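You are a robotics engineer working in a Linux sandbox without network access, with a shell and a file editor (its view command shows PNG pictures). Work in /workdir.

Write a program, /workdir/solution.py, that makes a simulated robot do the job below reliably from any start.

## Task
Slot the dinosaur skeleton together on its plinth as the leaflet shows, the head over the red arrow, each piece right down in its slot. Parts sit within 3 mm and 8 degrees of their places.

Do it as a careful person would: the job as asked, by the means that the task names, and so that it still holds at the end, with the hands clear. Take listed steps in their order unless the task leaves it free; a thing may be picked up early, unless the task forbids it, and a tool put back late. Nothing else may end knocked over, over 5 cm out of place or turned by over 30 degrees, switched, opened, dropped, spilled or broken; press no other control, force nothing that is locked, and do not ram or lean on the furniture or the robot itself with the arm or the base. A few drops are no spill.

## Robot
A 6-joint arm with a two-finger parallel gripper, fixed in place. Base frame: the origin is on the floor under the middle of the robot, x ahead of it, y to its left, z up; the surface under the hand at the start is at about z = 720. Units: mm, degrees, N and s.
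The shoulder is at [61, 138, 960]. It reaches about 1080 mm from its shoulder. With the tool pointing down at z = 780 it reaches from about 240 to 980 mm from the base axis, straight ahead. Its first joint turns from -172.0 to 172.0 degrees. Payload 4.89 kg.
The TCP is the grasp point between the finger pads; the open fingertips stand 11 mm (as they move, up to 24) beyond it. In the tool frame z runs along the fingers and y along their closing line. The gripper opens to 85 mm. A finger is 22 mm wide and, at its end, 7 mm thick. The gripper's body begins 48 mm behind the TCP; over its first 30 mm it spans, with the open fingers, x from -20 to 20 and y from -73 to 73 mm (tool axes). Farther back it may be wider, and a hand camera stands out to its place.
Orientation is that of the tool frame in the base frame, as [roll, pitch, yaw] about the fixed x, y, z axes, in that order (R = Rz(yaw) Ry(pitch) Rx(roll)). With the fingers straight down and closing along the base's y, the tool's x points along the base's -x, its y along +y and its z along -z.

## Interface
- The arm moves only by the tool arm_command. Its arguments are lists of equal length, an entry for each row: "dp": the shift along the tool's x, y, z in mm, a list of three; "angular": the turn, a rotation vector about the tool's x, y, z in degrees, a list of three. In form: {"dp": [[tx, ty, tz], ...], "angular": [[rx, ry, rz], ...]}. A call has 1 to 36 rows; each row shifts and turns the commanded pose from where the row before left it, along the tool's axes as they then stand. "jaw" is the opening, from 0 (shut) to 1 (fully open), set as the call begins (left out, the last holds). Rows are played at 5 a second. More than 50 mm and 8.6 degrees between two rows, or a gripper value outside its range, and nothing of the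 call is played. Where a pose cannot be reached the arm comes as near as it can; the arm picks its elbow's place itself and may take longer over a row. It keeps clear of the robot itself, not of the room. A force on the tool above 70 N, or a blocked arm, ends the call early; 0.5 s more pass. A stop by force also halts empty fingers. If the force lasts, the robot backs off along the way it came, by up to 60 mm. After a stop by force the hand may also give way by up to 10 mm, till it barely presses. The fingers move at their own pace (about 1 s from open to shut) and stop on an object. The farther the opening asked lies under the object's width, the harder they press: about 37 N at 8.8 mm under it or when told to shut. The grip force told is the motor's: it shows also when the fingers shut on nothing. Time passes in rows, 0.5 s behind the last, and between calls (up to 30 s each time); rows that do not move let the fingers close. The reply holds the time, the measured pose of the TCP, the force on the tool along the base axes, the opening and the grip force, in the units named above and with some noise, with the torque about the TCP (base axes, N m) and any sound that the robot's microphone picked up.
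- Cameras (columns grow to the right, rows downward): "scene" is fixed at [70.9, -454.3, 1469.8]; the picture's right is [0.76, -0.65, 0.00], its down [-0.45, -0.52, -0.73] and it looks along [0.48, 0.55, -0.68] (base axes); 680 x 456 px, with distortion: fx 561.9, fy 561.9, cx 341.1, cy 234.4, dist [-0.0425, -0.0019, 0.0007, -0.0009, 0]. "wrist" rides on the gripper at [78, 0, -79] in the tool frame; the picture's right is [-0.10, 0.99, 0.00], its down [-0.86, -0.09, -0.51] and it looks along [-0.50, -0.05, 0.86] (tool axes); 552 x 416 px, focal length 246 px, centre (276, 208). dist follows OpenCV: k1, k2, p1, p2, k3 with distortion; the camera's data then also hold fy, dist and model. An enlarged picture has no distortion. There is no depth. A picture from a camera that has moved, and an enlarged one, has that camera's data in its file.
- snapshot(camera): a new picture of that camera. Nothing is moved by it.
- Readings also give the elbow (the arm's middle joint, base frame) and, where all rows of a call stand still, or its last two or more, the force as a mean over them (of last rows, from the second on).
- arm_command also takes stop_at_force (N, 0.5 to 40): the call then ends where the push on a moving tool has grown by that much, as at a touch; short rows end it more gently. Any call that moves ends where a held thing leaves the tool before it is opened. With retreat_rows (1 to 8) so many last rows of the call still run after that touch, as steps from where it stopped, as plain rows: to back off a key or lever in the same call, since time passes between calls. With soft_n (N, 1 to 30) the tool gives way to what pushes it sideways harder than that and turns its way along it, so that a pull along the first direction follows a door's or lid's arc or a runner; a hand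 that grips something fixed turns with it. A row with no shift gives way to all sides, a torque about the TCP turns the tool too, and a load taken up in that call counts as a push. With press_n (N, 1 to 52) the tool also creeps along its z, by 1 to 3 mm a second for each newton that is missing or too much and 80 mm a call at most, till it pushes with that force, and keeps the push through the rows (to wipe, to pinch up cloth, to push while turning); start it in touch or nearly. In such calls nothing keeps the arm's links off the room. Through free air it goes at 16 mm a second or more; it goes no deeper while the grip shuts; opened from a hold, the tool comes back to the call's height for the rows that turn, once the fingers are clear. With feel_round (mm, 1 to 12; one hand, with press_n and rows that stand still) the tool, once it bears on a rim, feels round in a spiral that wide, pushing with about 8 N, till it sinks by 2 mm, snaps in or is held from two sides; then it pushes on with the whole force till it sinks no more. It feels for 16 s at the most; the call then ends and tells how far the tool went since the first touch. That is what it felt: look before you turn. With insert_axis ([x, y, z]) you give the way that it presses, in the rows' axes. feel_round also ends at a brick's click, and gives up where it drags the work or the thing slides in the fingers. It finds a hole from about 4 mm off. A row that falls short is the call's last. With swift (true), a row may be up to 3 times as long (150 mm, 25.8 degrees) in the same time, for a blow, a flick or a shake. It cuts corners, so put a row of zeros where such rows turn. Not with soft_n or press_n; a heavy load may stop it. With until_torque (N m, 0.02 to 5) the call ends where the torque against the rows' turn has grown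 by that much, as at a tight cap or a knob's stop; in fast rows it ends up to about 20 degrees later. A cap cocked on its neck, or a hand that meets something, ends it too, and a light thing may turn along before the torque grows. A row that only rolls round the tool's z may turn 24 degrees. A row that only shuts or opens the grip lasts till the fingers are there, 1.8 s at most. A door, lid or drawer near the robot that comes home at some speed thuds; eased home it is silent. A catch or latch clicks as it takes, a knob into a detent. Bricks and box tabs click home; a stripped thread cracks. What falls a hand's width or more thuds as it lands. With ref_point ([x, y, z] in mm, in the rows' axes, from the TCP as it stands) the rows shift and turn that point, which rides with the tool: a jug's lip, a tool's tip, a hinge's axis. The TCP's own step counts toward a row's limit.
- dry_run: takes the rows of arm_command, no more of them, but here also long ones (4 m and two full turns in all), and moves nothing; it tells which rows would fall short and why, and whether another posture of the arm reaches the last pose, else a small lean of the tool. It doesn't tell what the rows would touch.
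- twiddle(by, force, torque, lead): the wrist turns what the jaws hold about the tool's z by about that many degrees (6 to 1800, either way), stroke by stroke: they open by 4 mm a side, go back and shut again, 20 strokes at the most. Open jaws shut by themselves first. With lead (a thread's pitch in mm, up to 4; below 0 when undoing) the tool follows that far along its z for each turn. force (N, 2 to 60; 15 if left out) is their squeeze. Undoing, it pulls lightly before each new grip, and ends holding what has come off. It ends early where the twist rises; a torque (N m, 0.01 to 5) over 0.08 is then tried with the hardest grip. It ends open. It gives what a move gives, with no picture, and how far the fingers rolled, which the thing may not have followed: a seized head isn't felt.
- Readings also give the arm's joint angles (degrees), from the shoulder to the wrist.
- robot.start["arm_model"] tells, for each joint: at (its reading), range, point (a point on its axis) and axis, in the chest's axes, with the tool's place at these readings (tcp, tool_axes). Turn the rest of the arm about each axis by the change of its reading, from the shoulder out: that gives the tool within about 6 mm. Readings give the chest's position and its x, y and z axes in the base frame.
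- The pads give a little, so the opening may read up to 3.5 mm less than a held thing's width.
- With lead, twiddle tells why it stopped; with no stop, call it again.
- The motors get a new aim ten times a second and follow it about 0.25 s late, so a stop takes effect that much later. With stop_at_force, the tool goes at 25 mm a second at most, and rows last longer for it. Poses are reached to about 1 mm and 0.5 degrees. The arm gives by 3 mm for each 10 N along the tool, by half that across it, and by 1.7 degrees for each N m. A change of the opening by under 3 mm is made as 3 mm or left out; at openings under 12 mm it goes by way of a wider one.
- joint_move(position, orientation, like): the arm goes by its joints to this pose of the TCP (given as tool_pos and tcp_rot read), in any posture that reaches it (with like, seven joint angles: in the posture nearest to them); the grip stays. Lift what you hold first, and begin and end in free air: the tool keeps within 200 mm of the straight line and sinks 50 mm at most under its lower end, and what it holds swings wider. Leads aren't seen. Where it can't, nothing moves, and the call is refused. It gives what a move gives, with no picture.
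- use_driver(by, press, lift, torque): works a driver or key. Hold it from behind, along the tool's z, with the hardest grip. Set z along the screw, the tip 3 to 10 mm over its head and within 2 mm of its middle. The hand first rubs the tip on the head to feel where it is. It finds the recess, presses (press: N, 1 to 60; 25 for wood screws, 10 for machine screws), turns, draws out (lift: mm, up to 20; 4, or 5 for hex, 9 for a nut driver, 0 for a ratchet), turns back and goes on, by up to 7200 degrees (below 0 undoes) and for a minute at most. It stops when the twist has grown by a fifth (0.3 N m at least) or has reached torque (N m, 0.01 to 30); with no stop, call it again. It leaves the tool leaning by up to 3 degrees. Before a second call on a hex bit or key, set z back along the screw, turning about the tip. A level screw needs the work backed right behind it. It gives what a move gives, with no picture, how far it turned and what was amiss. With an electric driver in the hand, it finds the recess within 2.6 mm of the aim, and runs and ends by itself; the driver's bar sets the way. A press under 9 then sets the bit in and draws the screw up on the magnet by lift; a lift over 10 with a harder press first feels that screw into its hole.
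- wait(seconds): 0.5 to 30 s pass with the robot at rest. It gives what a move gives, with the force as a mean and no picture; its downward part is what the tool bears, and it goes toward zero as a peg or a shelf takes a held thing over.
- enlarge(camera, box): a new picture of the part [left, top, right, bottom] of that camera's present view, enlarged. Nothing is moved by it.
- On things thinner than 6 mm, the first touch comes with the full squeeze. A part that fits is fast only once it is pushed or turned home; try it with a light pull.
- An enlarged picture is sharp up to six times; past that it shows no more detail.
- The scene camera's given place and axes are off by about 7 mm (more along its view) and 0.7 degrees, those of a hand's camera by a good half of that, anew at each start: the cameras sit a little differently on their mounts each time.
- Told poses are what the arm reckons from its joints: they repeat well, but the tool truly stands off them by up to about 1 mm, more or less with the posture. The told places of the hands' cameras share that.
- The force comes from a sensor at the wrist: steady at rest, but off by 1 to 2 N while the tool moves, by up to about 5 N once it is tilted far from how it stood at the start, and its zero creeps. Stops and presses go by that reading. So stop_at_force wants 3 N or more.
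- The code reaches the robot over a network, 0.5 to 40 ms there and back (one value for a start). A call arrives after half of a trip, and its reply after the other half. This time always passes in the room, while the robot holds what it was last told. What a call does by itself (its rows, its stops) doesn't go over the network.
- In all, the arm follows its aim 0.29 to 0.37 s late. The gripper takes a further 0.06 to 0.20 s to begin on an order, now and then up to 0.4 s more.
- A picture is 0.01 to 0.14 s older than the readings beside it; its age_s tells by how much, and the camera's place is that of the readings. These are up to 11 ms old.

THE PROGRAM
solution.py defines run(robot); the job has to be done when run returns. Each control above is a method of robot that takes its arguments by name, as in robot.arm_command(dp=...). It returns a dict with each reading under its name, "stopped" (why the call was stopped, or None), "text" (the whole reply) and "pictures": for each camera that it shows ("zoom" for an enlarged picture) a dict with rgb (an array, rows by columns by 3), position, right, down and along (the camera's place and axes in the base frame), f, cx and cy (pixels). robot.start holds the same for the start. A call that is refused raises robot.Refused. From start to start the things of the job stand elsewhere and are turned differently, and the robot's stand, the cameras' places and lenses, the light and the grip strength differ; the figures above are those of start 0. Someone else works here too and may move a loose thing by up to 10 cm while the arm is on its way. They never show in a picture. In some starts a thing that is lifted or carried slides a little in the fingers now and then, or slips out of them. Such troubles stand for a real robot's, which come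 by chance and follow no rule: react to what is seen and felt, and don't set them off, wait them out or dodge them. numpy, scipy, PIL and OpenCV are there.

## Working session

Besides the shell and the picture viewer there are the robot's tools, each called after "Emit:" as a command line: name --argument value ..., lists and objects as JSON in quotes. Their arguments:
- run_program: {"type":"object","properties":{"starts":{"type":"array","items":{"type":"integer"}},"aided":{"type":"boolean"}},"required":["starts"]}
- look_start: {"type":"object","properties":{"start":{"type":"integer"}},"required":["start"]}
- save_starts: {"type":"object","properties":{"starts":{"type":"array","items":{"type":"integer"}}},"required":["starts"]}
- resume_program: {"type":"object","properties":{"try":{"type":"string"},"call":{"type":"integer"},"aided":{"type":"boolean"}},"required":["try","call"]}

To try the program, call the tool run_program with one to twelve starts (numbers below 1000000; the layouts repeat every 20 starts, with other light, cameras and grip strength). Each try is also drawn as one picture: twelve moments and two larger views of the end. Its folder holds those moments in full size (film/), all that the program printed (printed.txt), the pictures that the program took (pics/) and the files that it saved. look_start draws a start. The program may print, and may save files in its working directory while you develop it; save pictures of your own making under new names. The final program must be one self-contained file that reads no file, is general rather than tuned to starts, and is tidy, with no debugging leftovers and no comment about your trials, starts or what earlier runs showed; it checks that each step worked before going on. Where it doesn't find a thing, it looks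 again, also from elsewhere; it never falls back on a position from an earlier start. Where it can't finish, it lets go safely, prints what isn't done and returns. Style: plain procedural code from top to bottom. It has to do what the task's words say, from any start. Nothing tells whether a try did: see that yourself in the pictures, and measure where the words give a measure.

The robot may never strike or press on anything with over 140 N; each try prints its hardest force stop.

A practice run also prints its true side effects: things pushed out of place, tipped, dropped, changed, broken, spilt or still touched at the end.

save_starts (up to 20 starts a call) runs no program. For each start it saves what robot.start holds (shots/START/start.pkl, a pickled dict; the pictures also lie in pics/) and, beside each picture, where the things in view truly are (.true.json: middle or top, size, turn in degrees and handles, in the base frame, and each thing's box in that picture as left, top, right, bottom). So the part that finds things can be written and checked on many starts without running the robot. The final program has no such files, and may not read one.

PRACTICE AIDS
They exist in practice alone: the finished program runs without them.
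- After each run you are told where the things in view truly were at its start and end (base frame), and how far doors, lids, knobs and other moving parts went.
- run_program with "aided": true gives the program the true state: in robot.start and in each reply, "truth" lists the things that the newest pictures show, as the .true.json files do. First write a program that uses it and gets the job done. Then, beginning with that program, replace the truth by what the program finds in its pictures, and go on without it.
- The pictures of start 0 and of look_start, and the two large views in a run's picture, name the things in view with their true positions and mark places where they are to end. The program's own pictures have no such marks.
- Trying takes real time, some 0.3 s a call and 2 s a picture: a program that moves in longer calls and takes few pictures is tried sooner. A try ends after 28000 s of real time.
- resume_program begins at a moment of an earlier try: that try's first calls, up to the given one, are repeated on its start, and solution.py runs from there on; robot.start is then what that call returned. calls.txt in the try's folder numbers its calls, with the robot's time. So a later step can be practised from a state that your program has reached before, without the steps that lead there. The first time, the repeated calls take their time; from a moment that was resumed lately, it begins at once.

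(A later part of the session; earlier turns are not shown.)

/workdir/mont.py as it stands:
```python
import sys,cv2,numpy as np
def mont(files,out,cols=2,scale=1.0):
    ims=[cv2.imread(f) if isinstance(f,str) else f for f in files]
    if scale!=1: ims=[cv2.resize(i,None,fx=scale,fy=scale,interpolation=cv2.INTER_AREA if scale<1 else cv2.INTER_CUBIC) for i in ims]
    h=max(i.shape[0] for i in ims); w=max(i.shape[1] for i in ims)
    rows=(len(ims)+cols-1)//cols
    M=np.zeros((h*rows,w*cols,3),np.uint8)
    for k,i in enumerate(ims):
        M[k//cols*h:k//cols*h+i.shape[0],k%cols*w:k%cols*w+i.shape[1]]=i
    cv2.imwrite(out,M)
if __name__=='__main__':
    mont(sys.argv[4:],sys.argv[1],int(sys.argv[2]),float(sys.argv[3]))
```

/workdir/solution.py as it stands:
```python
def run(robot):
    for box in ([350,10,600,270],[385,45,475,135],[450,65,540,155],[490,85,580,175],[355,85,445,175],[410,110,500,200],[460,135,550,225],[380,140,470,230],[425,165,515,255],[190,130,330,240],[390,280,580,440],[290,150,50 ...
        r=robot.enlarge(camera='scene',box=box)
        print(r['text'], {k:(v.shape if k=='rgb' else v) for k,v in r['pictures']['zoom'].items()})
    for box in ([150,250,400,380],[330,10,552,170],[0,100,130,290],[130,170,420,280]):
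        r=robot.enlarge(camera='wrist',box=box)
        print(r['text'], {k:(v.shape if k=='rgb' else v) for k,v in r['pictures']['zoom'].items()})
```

View /workdir/tmp/a.png

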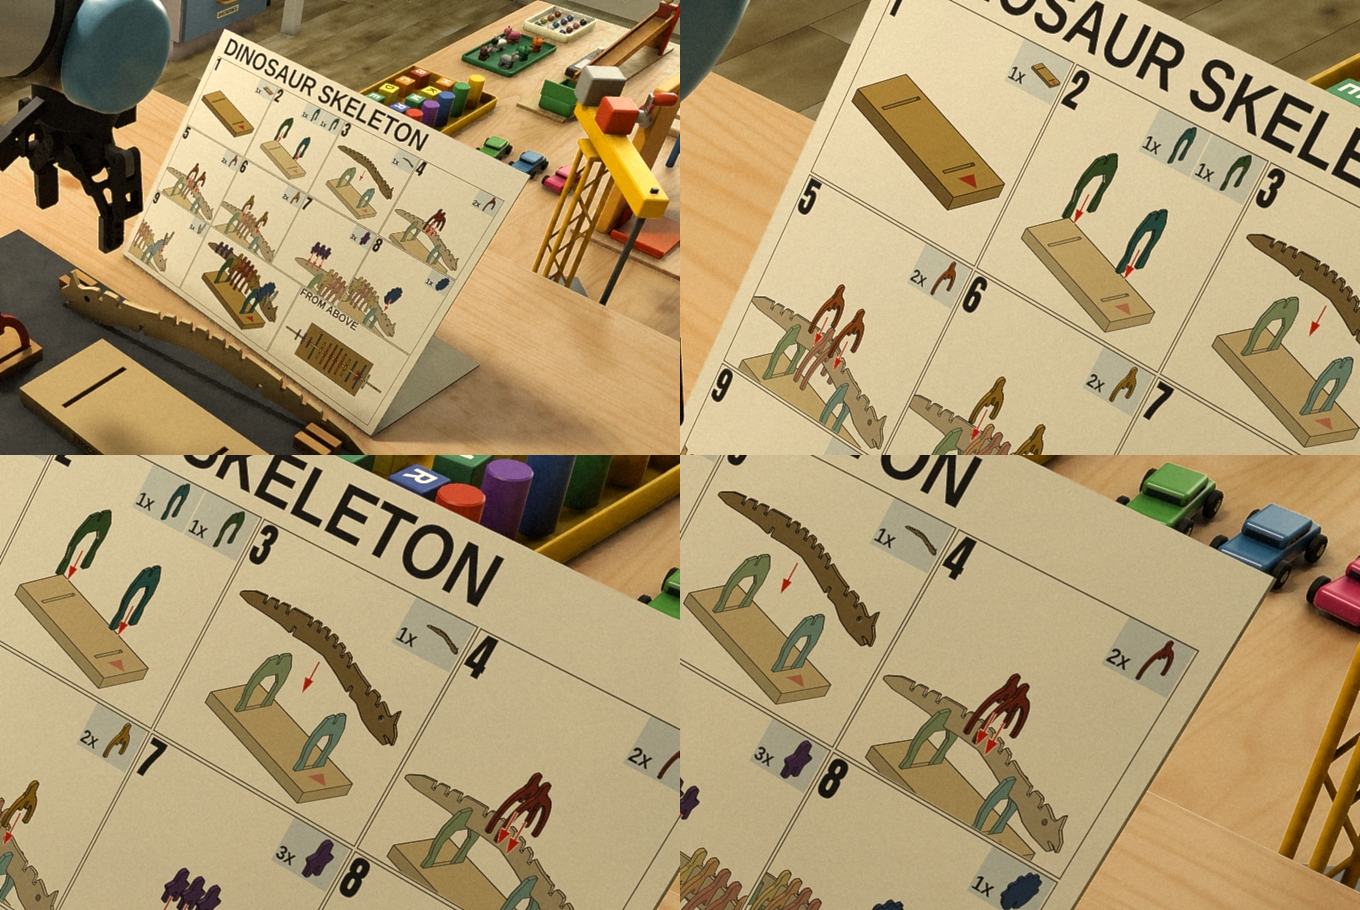

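View /workdir/tmp/b.png

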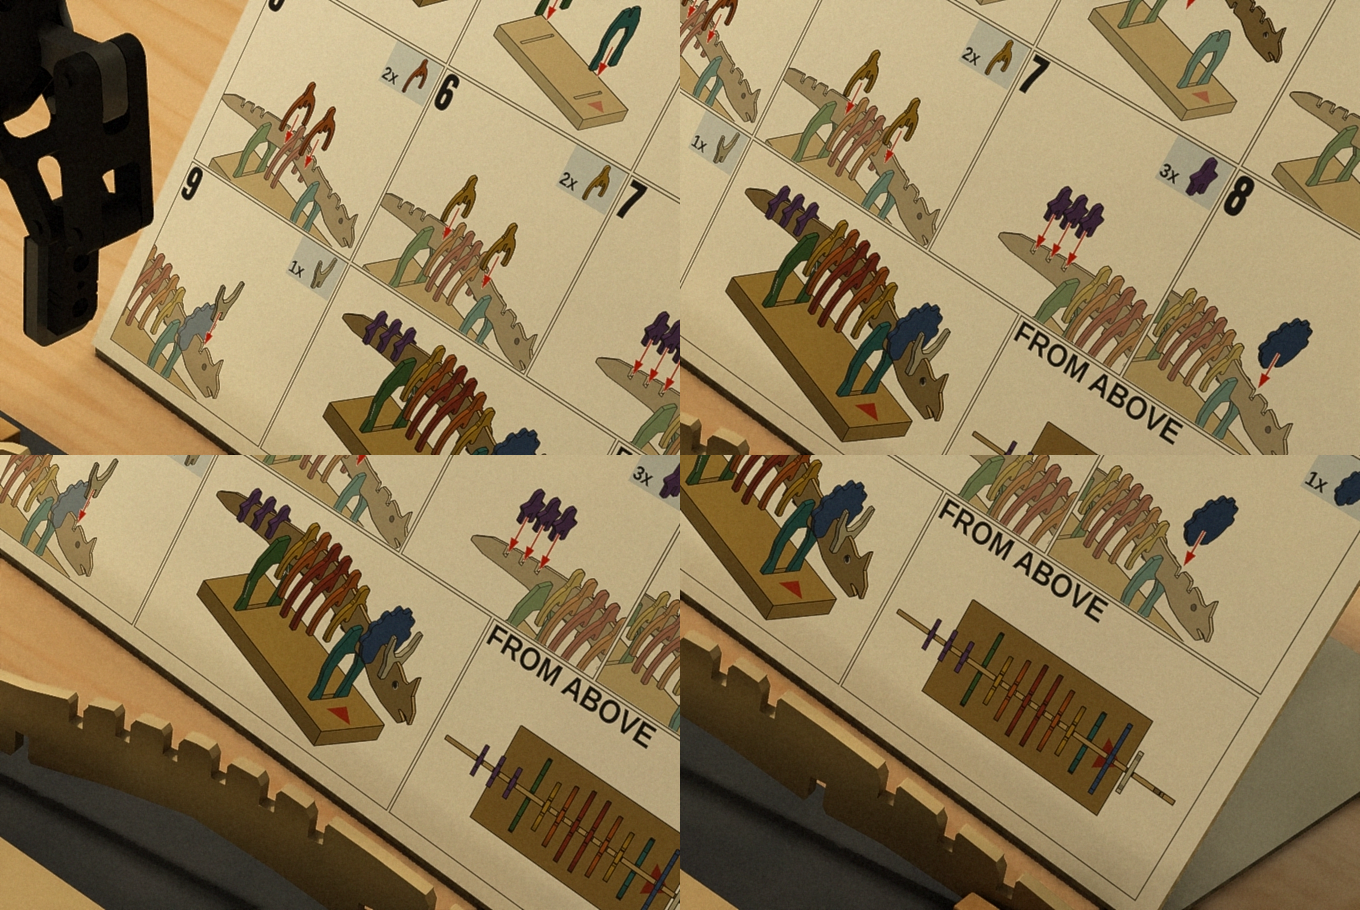

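View /workdir/tmp/c.png

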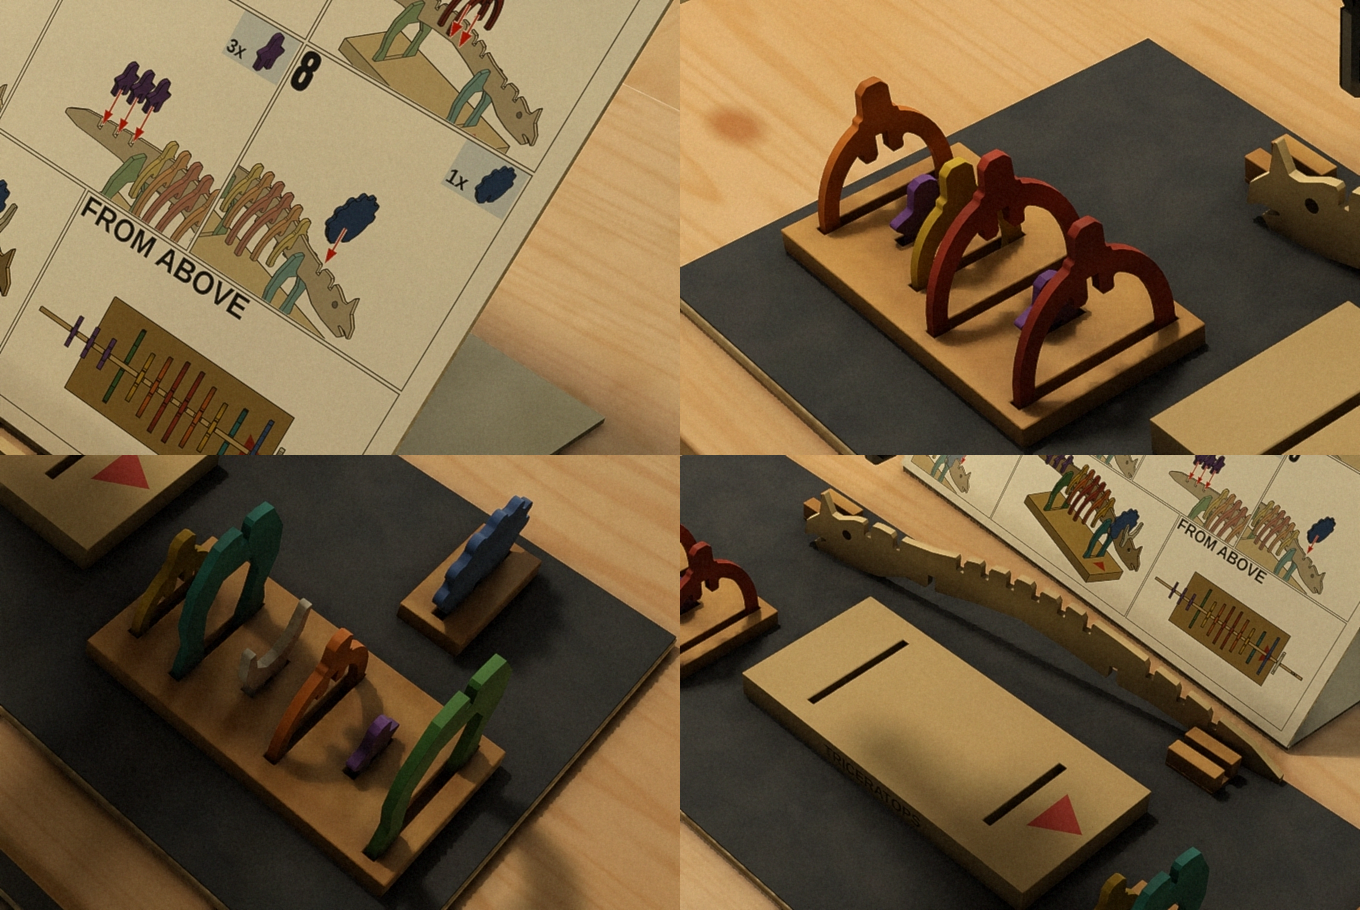

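```bash
cd /workdir; python3 - <<'EOF'
import pickle,cv2,json,numpy as np
from mont import mont
ims=[];w=[]
for s in range(20):
    d=pickle.load(open(f'shots/{s}/start.pkl','rb'))
    p=d['pictures']['scene']
    im=p['rgb'][:,:,::-1].copy(); cv2.putText(im,str(s),(10,40),0,1.3,(0,255,255),3); ims.append(im)
    q=d['pictures']['wrist']
    im=q['rgb'][:,:,::-1].copy(); cv2.putText(im,str(s),(10,40),0,1.3,(0,255,255),3); w.append(im)
    print(s,d['tool_pos'],d['tcp_rot'],p['position'],p['along'],p['f'],p['rgb'].shape,q['position']-d['tool_pos'],q['along'],q['f'],q.get('dist'),d['chest position'])
mont(ims,'tmp/a.png',4,0.62); mont(w,'tmp/b.png',5,0.6)
EOF
```

```text
0 [544.9, 130.9, 971.4] [180.0, 0.0, 180.0] [  70.9 -454.3 1469.8] [ 0.4766  0.5539 -0.6827] 561.9 (456, 680, 3) [-76.4  -0.1  79.2] [ 0.5026 -0.0534 -0.8629] 246.1 None [-0.1, 0.2, 960.0]
1 [395.5, 243.5, 1034.0] [-180.0, 0.0, -180.0] [ 255.7 -553.4 1539.3] [ 0.2997  0.569  -0.7658] 512.2 (456, 680, 3) [-78.4   2.7  76.4] [ 0.445  -0.0191 -0.8954] 243.6 None [0.0, 0.0, 959.9]
2 [464.0, 397.3, 1043.4] [-180.0, 0.0, 180.0] [ 211.5 -474.5 1574.4] [ 0.3068  0.5249 -0.794 ] 434.7 (456, 680, 3) [-81.4   3.5  77.8] [ 0.493   0.0325 -0.8694] 213.8 None [-0.0, 0.1, 960.2]
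3 [473.1, 339.7, 990.7] [179.9, 0.0, 180.0] [ 365.8 -571.7 1636.2] [ 0.2468  0.4393 -0.8638] 467.4 (456, 680, 3) [-73.1  -2.6  78.8] [ 0.4754 -0.0454 -0.8786] 204.4 None [0.1, -0.3, 959.9]
4 [545.8, 126.4, 996.9] [-180.0, 0.0, -180.0] [ 298.6 -588.  1545.6] [ 0.2906  0.5595 -0.7762] 492.0 (456, 680, 3) [-78.2   6.4  80.8] [ 0.5017 -0.0033 -0.865 ] 229.2 None [-0.1, 0.0, 960.1]
5 [513.1, -200.3, 1059.7] [-179.9, 0.0, 180.0] [  47.1  424.1 1951.9] [ 0.3315 -0.4365 -0.8364] 611.4 (456, 680, 3) [-75.6   1.5  80.7] [ 0.4485 -0.0642 -0.8916] 217.2 None [-0.1, -0.1, 959.9]
6 [328.5, 397.4, 972.6] [180.0, 0.0, -179.9] [-233.4 -992.8 1952.5] [ 0.4384  0.6152 -0.6553] 587.5 (456, 680, 3) [-83.4  -3.7  82.3] [ 0.4753 -0.0527 -0.8782] 229.5 None [-0.0, -0.1, 960.0]
7 [476.6, -401.0, 1044.3] [-179.9, 0.0, -180.0] [ 343.9  512.  1919.9] [ 0.1947 -0.5243 -0.829 ] 594.5 (456, 680, 3) [-75.4   2.9  79.5] [ 0.4596  0.0024 -0.8881] 253.3 None [0.1, 0.0, 959.9]
8 [470.8, -192.7, 979.3] [-179.9, 0.0, 180.0] [ 317.7  491.8 1566.4] [ 0.2876 -0.5647 -0.7736] 452.0 (456, 680, 3) [-78.1   3.8  81.1] [ 0.4407  0.017  -0.8975] 213.8 None [0.1, 0.0, 960.0]
9 [493.5, -38.5, 982.3] [-179.9, 0.0, -179.9] [  51.4  493.8 1346. ] [ 0.5569 -0.6019 -0.5723] 584.9 (456, 680, 3) [-79.8  -0.2  80.5] [ 0.4294  0.0632 -0.9008] 244.8 None [0.0, 0.1, 960.0]
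10 [470.6, -157.1, 1073.9] [-179.9, 0.0, -180.0] [ 904.1  816.4 2087.6] [-0.1768 -0.6459 -0.7427] 587.5 (456, 680, 3) [-78.9   0.3  77.5] [ 0.3586  0.0516 -0.932 ] 217.0 None [-0.0, 0.0, 960.1]
11 [503.3, 291.5, 1007.3] [-180.0, 0.0, -180.0] [  -9.9 -500.6 1861.9] [ 0.4105  0.4181 -0.8103] 605.3 (456, 680, 3) [-76.9  -2.3  82.2] [ 0.3927 -0.002  -0.9197] 239.5 None [-0.1, 0.1, 959.8]
12 [481.0, -425.8, 1015.6] [-180.0, -0.1, -180.0] [ 255.   448.6 1535.3] [ 0.3747 -0.5523 -0.7447] 479.3 (456, 680, 3) [-81.3   3.1  82.1] [ 0.3662  0.0077 -0.9305] 226.7 None [0.1, 0.0, 960.0]
13 [424.0, -184.7, 998.3] [180.0, 0.0, -180.0] [ 195.3  563.7 1590.5] [ 0.3963 -0.4877 -0.7779] 477.2 (456, 680, 3) [-78.3  -1.6  80.4] [ 0.4719  0.0539 -0.88  ] 254.7 None [0.0, -0.2, 960.1]
14 [514.4, -72.2, 1062.3] [180.0, 0.0, 180.0] [  22.6 -490.3 1423.2] [ 0.5514  0.5191 -0.653 ] 510.0 (456, 680, 3) [-82.1  -1.7  77.8] [ 0.4294 -0.0482 -0.9018] 222.7 None [0.1, 0.1, 960.0]
15 [582.2, 270.1, 1009.1] [-180.0, 0.0, 180.0] [ 161.9  593.9 1374. ] [ 0.4113 -0.7135 -0.5673] 514.8 (456, 680, 3) [-83.2  -0.8  82.7] [ 0.3956 -0.049  -0.9171] 251.1 None [-0.1, -0.2, 960.0]
16 [625.1, -142.0, 1051.9] [179.9, 0.0, 180.0] [-401.3  655.8 1626.2] [ 0.7403 -0.3091 -0.597 ] 593.4 (456, 680, 3) [-75.4   3.5  77.2] [ 0.4832  0.0639 -0.8732] 237.1 None [0.0, -0.0, 960.1]
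17 [513.9, -188.0, 1068.5] [180.0, 0.0, -179.9] [  94.7 -658.9 1396.7] [ 0.4532  0.6553 -0.6042] 552.4 (456, 680, 3) [-80.9   2.7  82.4] [ 0.3861 -0.003  -0.9224] 218.7 None [-0.1, -0.1, 959.9]
18 [526.5, 4.3, 985.8] [180.0, 0.0, 180.0] [ 601.5 -672.5 1616.3] [-0.009   0.549  -0.8358] 560.1 (456, 680, 3) [-73.6   1.   77.6] [ 0.4781  0.04   -0.8774] 220.4 None [-0.0, -0.1, 960.0]
19 [576.0, -188.7, 1056.2] [-179.9, 0.1, -180.0] [ 231.3  377.4 1588.4] [ 0.3569 -0.5013 -0.7883] 468.0 (456, 680, 3) [-81.5  -3.2  79.4] [ 0.4525 -0.0499 -0.8904] 223.2 None [-0.0, 0.1, 960.0]
```

View /workdir/tmp/a.png

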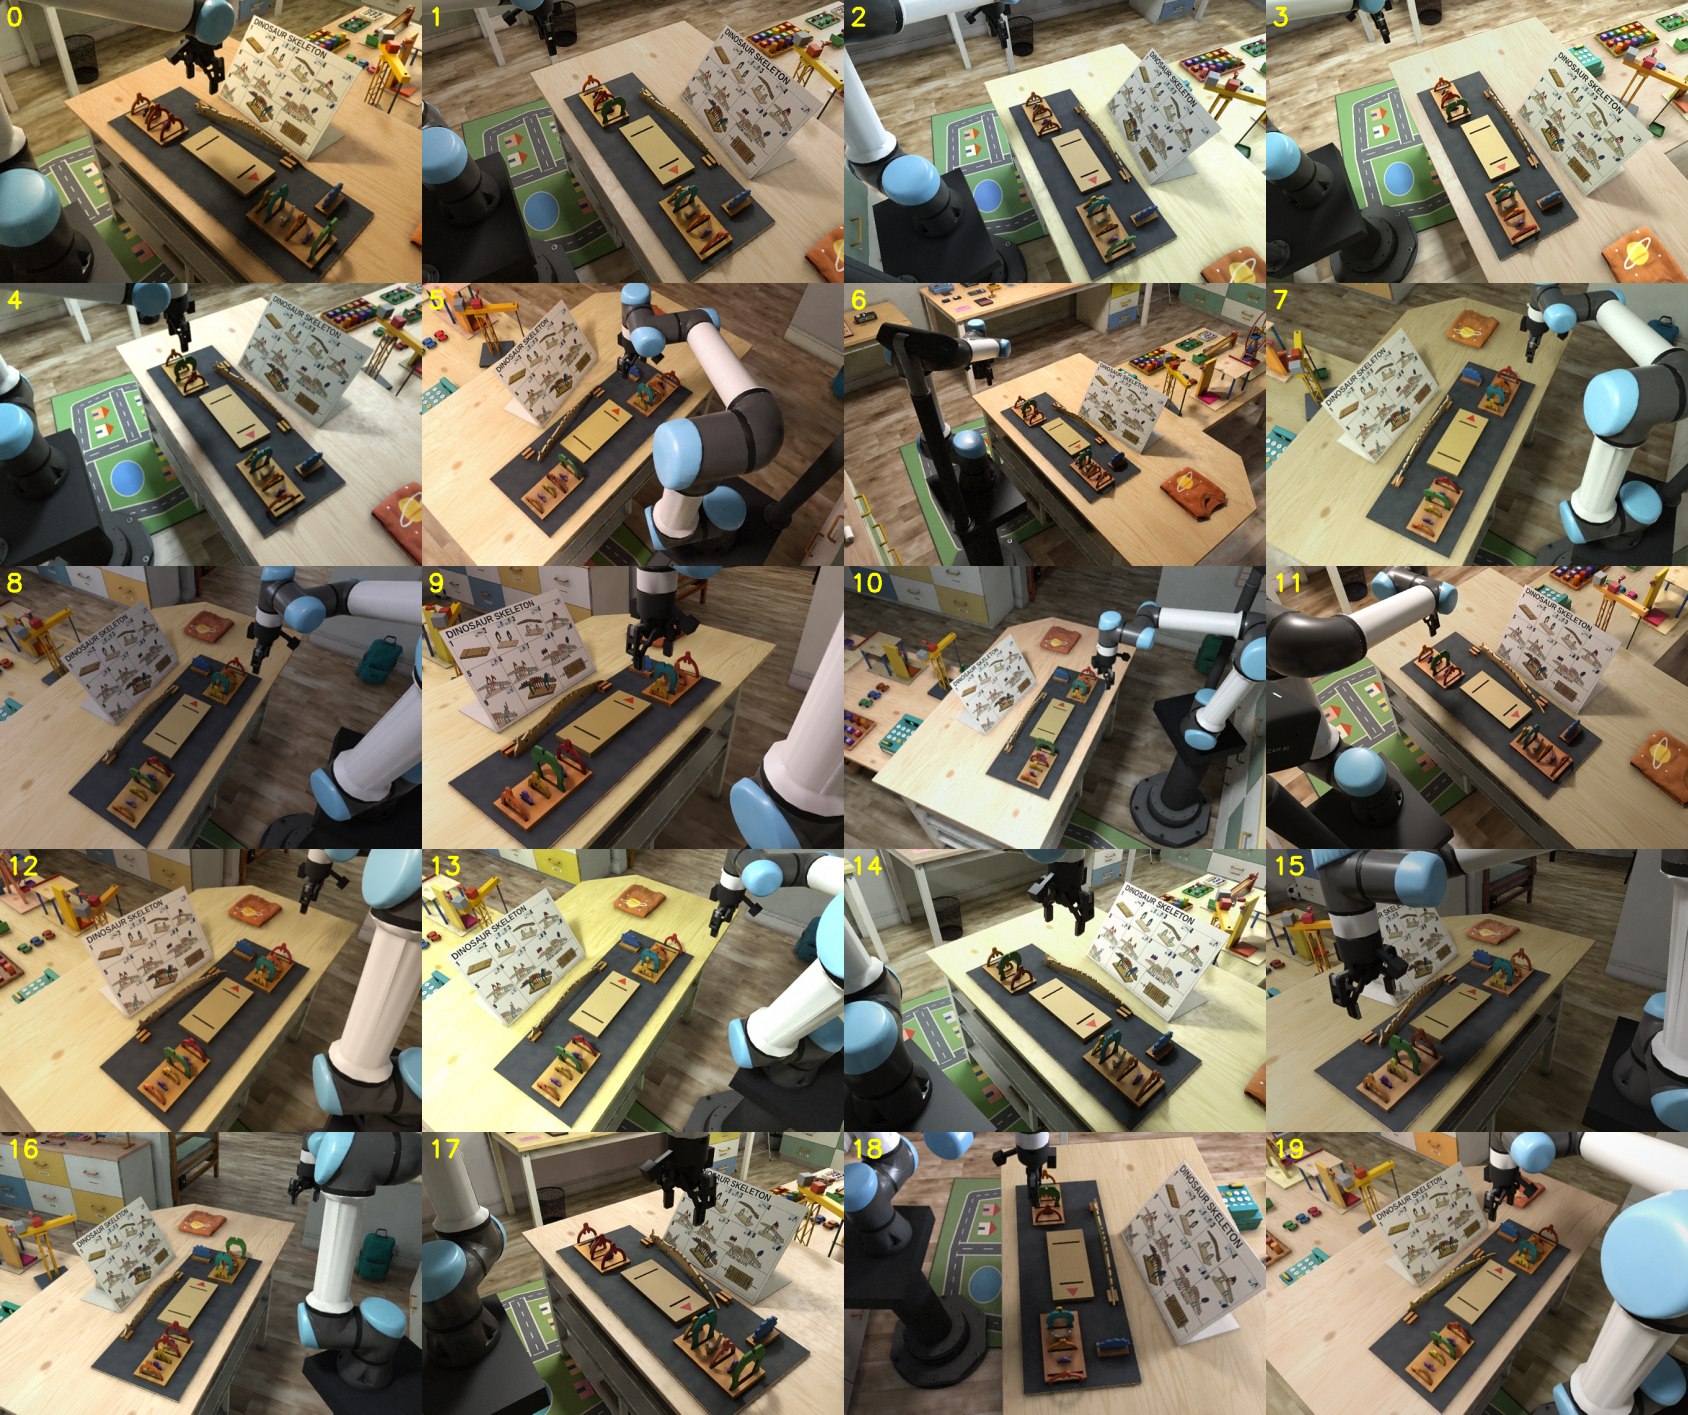

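```bash
cd /workdir; python3 - <<'EOF'
import json,numpy as np
ab={'hind leg piece':'HL','foreleg piece':'FL','backbone':'BB','small rib':'S','medium rib':'M','large rib':'L','tail bone':'T','neck frill':'FR','horn piece':'HO','dinosaur plinth':'PL','black work board':'BD'}
for s in range(20):
    t=json.load(open(f'/workdir/shots/{s}/pics/000_scene.true.json'))['things']
    t2=json.load(open(f'/workdir/shots/{s}/pics/000_wrist.true.json'))['things']
    by={o['name']:o for o in t2+t}
    sc=by['backbone']['size'][0]/412
    if 'dinosaur plinth' not in by: print(s,'no plinth',[o['name'] for o in t if o['name'] not in ab]); continue
    p=by['dinosaur plinth']; a=np.radians(p['yaw']); R=np.array([[np.cos(a),np.sin(a)],[-np.sin(a),np.cos(a)]])
    L=[]
    for o in t:
        q=R@(np.array(o['centre'][:2])-p['centre'][:2])/sc
        L.append((q[0],f"{ab[o['name']]}({q[0]:.0f},{q[1]:.0f}"+(f",{(o['yaw']-p['yaw']+90)%360-90:.0f}" if o['name']=='backbone' else '')+")"))
    print(s,f'{sc:.3f}',' '.join(x[1] for x in sorted(L)))
EOF
```

```text
0 1.000 M(-352,-52) T(-319,-50) S(-285,-51) L(-252,-51) T(-219,-50) L(-186,-50) BB(-29,117,189) PL(0,0) BD(1,-5) S(187,-47) FL(220,-47) HO(254,-48) M(287,-47) FR(294,91) T(320,-46) HL(353,-47)
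1 no plinth []
2 no plinth []
3 no plinth []
4 0.993 M(-353,-49) T(-319,-48) S(-286,-49) HL(-253,-49) T(-220,-49) L(-186,-50) BB(-46,106,190) BD(-0,-5) PL(0,0) S(186,-49) FL(220,-50) HO(253,-51) M(286,-50) FR(294,87) T(320,-50) L(347,-75)
5 1.012 M(-353,-47) T(-320,-47) S(-286,-48) L(-253,-48) T(-220,-48) HL(-186,-48) BB(-32,107,191) PL(0,0) BD(0,-5) S(187,-50) FL(219,-50) HO(253,-51) M(287,-49) FR(294,88) T(320,-50) L(358,-72)
6 no plinth []
7 1.015 M(-353,-46) T(-320,-46) S(-286,-47) HL(-254,-47) T(-220,-47) L(-186,-48) BB(-43,118,0) PL(0,0) BD(0,-5) S(185,-51) FL(219,-51) HO(253,-52) M(286,-52) FR(294,85) T(319,-52) L(352,-52)
8 1.002 M(-354,-49) T(-321,-49) S(-287,-49) HL(-254,-49) T(-221,-49) L(-187,-49) BB(-44,118,180) BD(-1,-5) PL(0,0) S(185,-49) FL(219,-50) HO(253,-51) M(286,-50) FR(294,88) T(319,-50) L(352,-49)
9 1.002 M(-352,-51) T(-319,-51) S(-286,-51) HL(-252,-51) T(-219,-50) L(-186,-51) BB(-40,117,188) PL(0,0) BD(0,-5) S(187,-48) FL(220,-48) HO(253,-50) M(287,-47) FR(293,90) T(320,-48) L(353,-47)
10 0.976 M(-352,-47) T(-320,-47) S(-286,-47) L(-253,-48) T(-219,-47) HL(-186,-48) BB(-43,118,180) PL(0,0) BD(0,-5) S(186,-50) FL(220,-50) HO(253,-51) M(286,-50) FR(294,86) T(319,-50) L(352,-51)
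11 0.964 M(-353,-52) T(-320,-51) S(-286,-51) HL(-253,-51) T(-219,-51) L(-186,-51) BB(-34,119,172) BD(-0,-5) PL(0,0) S(187,-48) FL(220,-48) HO(253,-49) M(286,-47) FR(294,90) T(320,-47) L(353,-47)
12 no plinth []
13 no plinth []
14 0.964 M(-353,-50) T(-320,-53) S(-287,-50) HL(-253,-49) T(-220,-49) L(-186,-49) BB(-45,118,187) BD(-1,-4) PL(0,0) S(186,-48) FL(219,-48) HO(253,-49) M(286,-47) FR(293,89) T(320,-48) L(352,-48)
15 1.017 M(-354,-47) T(-320,-47) S(-286,-48) HL(-254,-47) T(-220,-48) L(-187,-48) BB(-39,108,191) BD(-1,-5) PL(0,0) S(186,-50) FL(219,-50) HO(252,-51) M(285,-50) FR(295,87) T(319,-51) L(352,-50)
16 no plinth []
17 1.012 M(-372,-41) T(-319,-46) S(-286,-46) L(-253,-47) T(-219,-47) L(-187,-48) BB(-48,112,170) BD(-0,-5) PL(0,0) S(186,-50) FL(219,-50) HO(252,-52) M(286,-51) FR(295,86) T(319,-51) HL(352,-51)
18 0.966 M(-374,-48) T(-320,-51) S(-286,-51) HL(-253,-50) T(-220,-50) L(-186,-50) BB(-45,117,180) BD(-1,-5) PL(0,0) S(187,-48) FL(220,-48) HO(253,-49) M(286,-48) FR(294,90) T(320,-47) L(372,-46)
19 1.005 M(-352,-49) T(-320,-48) S(-286,-49) HL(-253,-49) T(-219,-49) L(-186,-49) BB(-22,106,169) PL(0,0) BD(0,-5) S(187,-49) FL(220,-50) HO(254,-51) M(287,-50) FR(295,87) T(320,-50) L(374,-61)
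```

```bash
cd /workdir; python3 - <<'EOF'
import json,numpy as np
ab={'hind leg piece':'HL','foreleg piece':'FL','backbone':'BB','small rib':'S','medium rib':'M','large rib':'L','tail bone':'T','neck frill':'FR','horn piece':'HO','dinosaur plinth':'PL','black work board':'BD'}
for s in range(20):
    t=json.load(open(f'/workdir/shots/{s}/pics/000_scene.true.json'))['things']
    by={o['name']:o for o in t}
    sc=by['backbone']['size'][0]/412
    p=by['foreleg piece']; a=np.radians(p['yaw']+180); R=np.array([[np.cos(a),np.sin(a)],[-np.sin(a),np.cos(a)]])
    L=[]
    for o in t:
        if ab[o['name']] in ('PL','BD'): continue
        q=R@(np.array(o['centre'][:2])-p['centre'][:2])/sc+[219.5,-49]
        dy=(o['yaw']-p['yaw']+90)%180-90
        dz=o['foot_top_z'][0]-p['foot_top_z'][0]
        odd=abs(dy)>1 or abs(dz)>1 or o['tilt']>1 or (abs(q[1]+49)>4 and ab[o['name']]!='FR')
        L.append((q[0],f"{ab[o['name']]}"+(f"({q[0]:.0f},{q[1]:.0f},y{dy:.0f},z{dz:.0f},t{o['tilt']})" if odd else '')))
    print(s,f'{sc:.3f}',' '.join(x[1] for x in sorted(L)))
EOF
```

```text
0 1.000 M(-353,-54,y0,z0,t0) T S(-285,-54,y0,z0,t0) L(-252,-53,y0,z0,t0) T L BB(-29,114,y9,z-3,t0) S FL HO M FR T HL
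1 0.976 M(-372,-50,y1,z-3,t0) T S L T HL BB(-45,115,y7,z-3,t0) S FL HO M FR T L
2 0.976 M T S L T L(-166,-55,y-1,z-2,t0) BB(-44,116,y0,z0,t0) S FL HO M FR T(319,-48,y-2,z0,t0) HL
3 0.944 M(-352,-44,y0,z0,t0) T(-319,-44,y0,z0,t0) S(-285,-44,y-1,z0,t0) L(-252,-44,y0,z0,t0) T HL BB(-42,120,y0,z0,t0) S FL HO M FR T L
4 0.993 M T S HL T L BB(-46,107,y10,z-2,t0) S FL HO M FR T L(347,-74,y-6,z-3,t2)
5 1.012 M T S L T HL BB(-32,108,y11,z-3,t0) S FL HO M FR T L(358,-71,y6,z-3,t2)
6 0.959 M(-353,-44,y0,z0,t0) T(-320,-45,y0,z0,t0) S HL(-253,-45,y0,z0,t0) T L BB(-23,123,y7,z-3,t0) S FL HO(253,-51,y-3,z-1,t1) M FR T L
7 1.015 M(-353,-45,y0,z0,t0) T(-319,-44,y0,z0,t0) S(-286,-45,y0,z0,t0) HL T L BB(-42,119,y0,z0,t0) S FL HO M FR T L
8 1.002 M T S HL T L BB(-44,119,y0,z0,t0) S FL HO M FR T L
9 1.002 M T S HL T L BB(-40,116,y8,z-3,t0) S FL HO M FR T L
10 0.976 M T S L T HL BB(-43,119,y0,z0,t0) S FL HO M FR T L
11 0.964 M(-353,-53,y0,z0,t0) T S HL T L BB(-35,118,y-8,z-3,t0) S FL HO M FR T L
12 0.988 M(-353,-45,y0,z0,t0) T(-320,-45,y0,z0,t0) S HL T(-220,-46,y-2,z0,t0) L BB(-31,121,y-9,z-3,t0) S FL HO M FR T L
13 1.000 M T S HL T L BB(-45,116,y0,z0,t0) S FL HO M FR T L(371,-72,y-11,z-3,t0)
14 0.964 M T(-319,-53,y0,z0,t0) S HL T L BB(-45,117,y7,z-3,t0) S FL HO M FR T L
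15 1.017 M T S HL T L BB(-39,108,y11,z-3,t0) S FL HO M FR T L
16 1.000 M T S L T L BB(-45,117,y0,z0,t0) S FL HO M FR T HL
17 1.012 M(-371,-40,y-3,z-3,t1) T(-318,-45,y2,z-1,t0) S L T L BB(-48,114,y-10,z-3,t0) S FL HO M FR T HL
18 0.966 M(-374,-49,y-2,z-3,t0) T S HL T L BB(-45,116,y0,z0,t0) S FL HO M FR T L(372,-47,y1,z-3,t0)
19 1.005 M T S HL T L BB(-22,107,y-11,z-3,t0) S FL HO M FR T L(374,-60,y-4,z-3,t0)
```

```bash
cd /workdir; cat > solution.py <<'EOF'
import numpy as np, pickle, time
from scipy.spatial.transform import Rotation as Rot
def pose(r):
    return np.array(r['tool_pos'],float), Rot.from_euler('xyz',r['tcp_rot'],degrees=True).as_matrix()
def down(yaw,tilt=0,side=0):
    return Rot.from_euler('z',yaw,degrees=True).as_matrix()@np.diag([-1.,1,-1])@Rot.from_euler('YX',[tilt,side],degrees=True).as_matrix()
def rows(p,R,p1,R1,step=40,turn=8):
    rv=Rot.from_matrix(R.T@R1).as_rotvec()
    n=int(max(1,np.ceil(np.linalg.norm(p1-p)/step),np.ceil(np.degrees(np.linalg.norm(rv))/turn)))
    dp=[];an=[]
    for k in range(n):
        Rk=R@Rot.from_rotvec(rv*k/n).as_matrix()
        dp.append((Rk.T@(p1-p)/n).tolist()); an.append(np.degrees(rv/n).tolist())
    return dp,an
def run(robot):
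    r=robot.start
    print(r['truth'] if 'truth' in r else '')
    P,R=pose(r)
    shots=[]
    def go(p1,R1,**kw):
        nonlocal P,R,r
        p1=np.array(p1,float)
        dp,an=rows(P,R,p1,R1)
        t=time.time()
        r=robot.arm_command(dp=dp,angular=an,**kw)
        P,R=p1,R1
        p,Rm=pose(r)
        print('go',p1,len(dp),'err',np.round(p-p1,2),np.round(np.degrees(Rot.from_matrix(Rm@R1.T).as_rotvec()),2),r['stopped'],r['time_s'],list(r['pictures']),round(time.time()-t,2),r['force'],r['opening'])
    def snap(cam='wrist',box=None):
        t=time.time()
        s=robot.snapshot(camera=cam) if box is None else robot.enlarge(camera=cam,box=box)
        pic=list(s['pictures'].values())[0]
        print('snap',[k for k in s],round(time.time()-t,2),pic['position'],s.get('tool_pos'))
        shots.append((cam,pose(r),dict(pic)))
    go([545,50,950],down(0))
    print(r['text']); print(type(r),type(r['pictures']))
    snap()
    for i in range(3): go([545,50,950],down(0))
    snap()
    go([545.5,50,950],down(0))
    go([545.5,50.5,950],down(0))
    go([545.5,50.5,950.5],down(0))
    for p,R1 in [([560,50,880],down(0)),([570,50,880],down(90)),([570,100,900],down(90,-20)),([570,50,900],down(0,-25)),([570,50,880],down(-90)),([570,0,900],down(-90,-20)),([570,50,900],down(0,0,20))]:
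        go(p,R1); go(p,R1); snap()
    pickle.dump(shots,open('shots.pkl','wb'))
EOF
```

```text
(no output)
```

Emit:
run_program --starts '[0]' --aided true

```text
start 0: the program ran to its end; ended at 28 s after 30 calls; force stops 0; side effects: none; picture: runs/003_start0/film.png
truly, at the start (base frame, mm): hind leg piece middle [541.0, -304.0, 786.0], turned 93.0 degrees; foreleg piece middle [534.0, -171.0, 786.0], turned 93.0 degrees; backbone middle [684.0, 86.0, 762.0], turned 102.0 degrees; small rib middle [503.0, 333.0, 766.0], turned 93.0 degrees; medium rib middle [537.0, -238.0, 772.0], turned 93.0 degrees; large rib middle [509.0, 234.0, 778.0], turned 93.0 degrees; large rib middle [505.0, 300.0, 778.0], turned 93.0 degrees; medium rib middle [499.0, 400.0, 772.0], turned 93.0 degrees; small rib middle [532.0, -138.0, 766.0], turned 93.0 degrees; tail bone middle [508.0, 267.0, 752.0], turned 93.0 degrees; tail bone middle [502.0, 367.0, 752.0], turned 93.0 degrees; tail bone middle [540.0, -271.0, 752.0], turned 93.0 degrees; neck frill middle [675.0, -238.0, 767.0], turned 93.0 degrees; horn piece middle [534.0, -205.0, 759.0], turned 93.0 degrees; dinosaur plinth middle [569.0, 51.0, 739.0], turned -87.0 degrees; black work board middle [564.0, 50.0, 733.0], turned -87.0 degrees
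truly, at the end (base frame, mm): hind leg piece middle [541.0, -304.0, 786.0], turned 93.0 degrees; foreleg piece middle [534.0, -171.0, 786.0], turned 93.0 degrees; backbone middle [684.0, 86.0, 762.0], turned 102.0 degrees; small rib middle [503.0, 333.0, 766.0], turned 93.0 degrees; medium rib middle [537.0, -238.0, 772.0], turned 93.0 degrees; large rib middle [509.0, 234.0, 778.0], turned 93.0 degrees; large rib middle [505.0, 300.0, 778.0], turned 93.0 degrees; medium rib middle [499.0, 400.0, 772.0], turned 93.0 degrees; small rib middle [532.0, -138.0, 766.0], turned 93.0 degrees; tail bone middle [508.0, 267.0, 752.0], turned 93.0 degrees; tail bone middle [502.0, 367.0, 752.0], turned 93.0 degrees; tail bone middle [540.0, -271.0, 752.0], turned 93.0 degrees; neck frill middle [675.0, -238.0, 767.0], turned 93.0 degrees; horn piece middle [534.0, -205.0, 759.0], turned 93.0 degrees; dinosaur plinth middle [569.0, 51.0, 739.0], turned -87.0 degrees; black work board middle [564.0, 50.0, 733.0], turned -87.0 degrees
[] 0.42 [0.5, 0.7, 0.2] 85.1
go [545.  50. 950.] 1 err [0.2 0.1 0.5] [-0.  0. -0.] None 3.7 [] 0.43 [0.4, 0.8, 0.3] 85.1
snap ['stopped', 'text', 'taken', 'truth', 'pictures'] 0.45 [ 468.3   50.2 1029.4] None
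go [545.5  50.  950. ] 1 err [-0.4  0.1  0.5] [-0.  0. -0.] None 4.6 [] 0.42 [0.5, 0.9, 0.1] 85.1
go [545.5  50.5 950. ] 1 err [-0.3 -0.5  0.5] [-0.  0. -0.] None 5.4 [] 0.41 [0.4, 0.9, 0.1] 85.1
go [545.5  50.5 950.5] 1 err [-0.3 -0.5  0. ] [-0.  0. -0.] None 6.2 [] 0.65 [0.4, 0.7, 0.1] 85.1
go [560.  50. 880.] 2 err [-0.3  0.3  0.6] [-0.  0. -0.] None 7.3 [] 0.54 [0.0, -0.7, -0.6] 85.1
go [560.  50. 880.] 1 err [-0.3  0.3  0.6] [-0.  -0.1 -0. ] None 8.1 [] 0.45 [0.3, -0.6, -0.5] 85.1
snap ['stopped', 'text', 'taken', 'truth', 'pictures'] 0.43 [482.9  49.8 959.7] None
go [570.  50. 880.] 12 err [-0.1 -0.2  0.2] [ 0.   0.2 -0.1] None 11.2 [] 1.49 [0.4, -0.2, -0.4] 85.1
go [570.  50. 880.] 1 err [-0.1 -0.2  0.2] [ 0.   0.1 -0.2] None 12.0 [] 0.69 [0.4, -0.1, -0.4] 85.1
snap ['stopped', 'text', 'taken', 'truth', 'pictures'] 0.44 [570.  -26.9 959.5] None
go [570. 100. 900.] 3 err [0.1 0.1 0.7] [-0.2  -0.28 -0.3 ] None 13.2 [] 0.71 [-0.6, -1.3, 1.2] 85.1
go [570. 100. 900.] 1 err [0.  0.  0.5] [-0.1  -0.28 -0.3 ] None 14.1 [] 0.43 [-0.5, -1.1, 0.7] 85.1
snap ['stopped', 'text', 'taken', 'truth', 'pictures'] 0.57 [569.5   1.2 948.8] None
go [570.  50. 900.] 12 err [-0.4 -0.2  0.3] [0.18 0.   0.18] None 17.1 [] 1.44 [1.5, 0.3, 1.0] 85.1
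go [570.  50. 900.] 1 err [-0.2 -0.2  0.5] [0.09 0.   0.24] None 17.9 [] 0.69 [1.5, 0.3, 1.0] 85.1
snap ['stopped', 'text', 'taken', 'truth', 'pictures'] 0.58 [466.7  49.3 939.9] None
go [570.  50. 880.] 12 err [ 0.2  0.4 -0.5] [ 0.3 -0.2 -0.1] None 21.0 [] 1.53 [0.6, -0.4, 0.6] 85.1
go [570.  50. 880.] 1 err [ 0.1  0.4 -0.4] [ 0.2 -0.2 -0. ] None 21.8 [] 0.43 [0.9, -0.4, 0.5] 85.1
snap ['stopped', 'text', 'taken', 'truth', 'pictures'] 0.46 [569.6 126.8 959.1] None
go [570.   0. 900.] 3 err [0.  0.6 0.4] [ 0.1  -0.38  0.14] None 23.1 [] 0.63 [1.2, 0.2, -1.2] 85.1
go [570.   0. 900.] 1 err [-0.1  0.9  0.2] [-0.   -0.38  0.14] None 23.9 [] 0.64 [1.2, 0.1, -1.2] 85.1
snap ['stopped', 'text', 'taken', 'truth', 'pictures'] 0.53 [569.2 100.  948.7] None
go [570.  50. 900.] 12 err [-0.3  1.  -0.6] [0.2 0.  0.2] None 26.9 [] 1.54 [1.7, -0.4, -1.0] 85.1
go [570.  50. 900.] 1 err [-0.3  0.9 -0.6] [0.2 0.  0.1] None 27.8 [] 0.44 [1.6, -0.6, -1.0] 85.1
snap ['stopped', 'text', 'taken', 'truth', 'pictures'] 0.52 [492.9  77.1 973.9] None
```

```bash
cd /workdir; cut -c1-600 runs/003_start0/printed.txt | head -24; head -5 runs/003_start0/calls.txt | cut -c1-300; ls runs/003_start0 runs/003_start0/pics; python3 mont.py tmp/a.png 3 0.9 $(ls runs/003_start0/pics/*wrist.png | tail -7 | head -6)
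```

```text
[{'name': 'hind leg piece', 'centre': [541.0, -304.0, 786.0], 'size': [6.0, 96.0, 108.0], 'yaw': 93.0, 'tilt': 0, 'foot_top_z': [732.0, 840.0]}, {'name': 'foreleg piece', 'centre': [534.0, -171.0, 786.0], 'size': [6.0, 78.0, 108.0], 'yaw': 93.0, 'tilt': 0, 'foot_top_z': [732.0, 840.0]}, {'name': 'backbone', 'centre': [684.0, 86.0, 762.0], 'size': [412.0, 6.0, 66.0], 'yaw': 102.0, 'tilt': 0, 'foot_top_z': [729.0, 795.0]}, {'name': 'small rib', 'centre': [503.0, 333.0, 766.0], 'size': [6.0, 63.0, 68.0], 'yaw': 93.0, 'tilt': 0, 'foot_top_z': [732.0, 801.0]}, {'name': 'medium rib', 'centre': [537.
go [545.  50. 950.] 3 err [ 0.1 -0.3  0.4] [0.2 0.  0. ] None 1.2 [] 0.66 [0.4, 0.7, 0.2] 85.1
time_s: 1.2
tool_pos: [545.1, 49.7, 950.4]
tcp_rot: [179.8, 0.0, -180.0]
force: [0.4, 0.7, 0.2]
wrist_torque: [-0.09, 0.08, 0.01]
opening: 85.1
gripper_force: 0.0
joint angles: [-10.2, 3.6, 0.0, 115.7, 119.3, 89.8, -10.2]
elbow: [86.8, 1.9, 1384.0]
joints allow a turn about the tool's z of: [180.0, -160.0]
chest position: [-0.1, 0.2, 960.0]
chest axes: [[1.0, 0.0, 0.0], [0.0, 1.0, 0.0], [0.0, 0.0, 1.0]]
<class 'dict'> <class 'dict'>
snap ['stopped', 'text', 'taken', 'truth', 'pictures'] 0.58 [ 468.4   49.4 1029.6] None
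go [545.  50. 950.] 1 err [0.2 0.  0.5] [-0.  0. -0.] None 2.1 [] 0.43 [0.4, 0.8, 0.2] 85.1
go [545.  50. 950.] 1 err [0.2 0.1 0.5] [-0.  0. -0.] None 2.9 [] 0.42 [0.5, 0.7, 0.2] 85.1
go [545.  50. 950.] 1 err [0.2 0.1 0.5] [-0.  0. -0.] None 3.7 [] 0.43 [0.4, 0.8, 0.3] 85.1
snap ['stopped', 'text', 'taken', 'truth', 'pictures'] 0.45 [ 468.3   50.2 1029.4] None
go [545.5  50.  950. ] 1 err [-0.4  0.1  0.5] [-0.  0. -0.] None 4.6 [] 0.42 [0.5, 0.9, 0.1] 85.1
go [545.5  50.5 950. ] 1 err [-0.3 -0.5  0.5] [-0.  0. -0.] None 5.4 [] 0.41 [0.4, 0.9, 0.1] 85.1
go [545.5  50.5 950.5] 1 err [-0.3 -0.5  0. ] [-0.  0. -0.] None 6.2 [] 0.65 [0.4, 0.7, 0.1] 85.1
go [560.  50. 880.] 2 err [-0.3  0.3  0.6] [-0.  0. -0.] None 7.3 [] 0.54 [0.0, -0.7, -0.6] 85.1
1 1.2 s arm_command
2 1.2 s snapshot
3 2.1 s arm_command
4 2.9 s arm_command
5 3.7 s arm_command
runs/003_start0:
calls.txt
film
film.png
pics
printed.txt
shots.pkl
solution.py

runs/003_start0/pics:
000_scene.json
000_scene.png
000_wrist.json
000_wrist.png
002_wrist.json
002_wrist.png
006_wrist.json
006_wrist.png
013_wrist.json
013_wrist.png
017_wrist.json
017_wrist.png
020_wrist.json
020_wrist.png
024_wrist.json
024_wrist.png
027_wrist.json
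027_wrist.png
031_wrist.json
031_wrist.png
034_wrist.json
034_wrist.png
```

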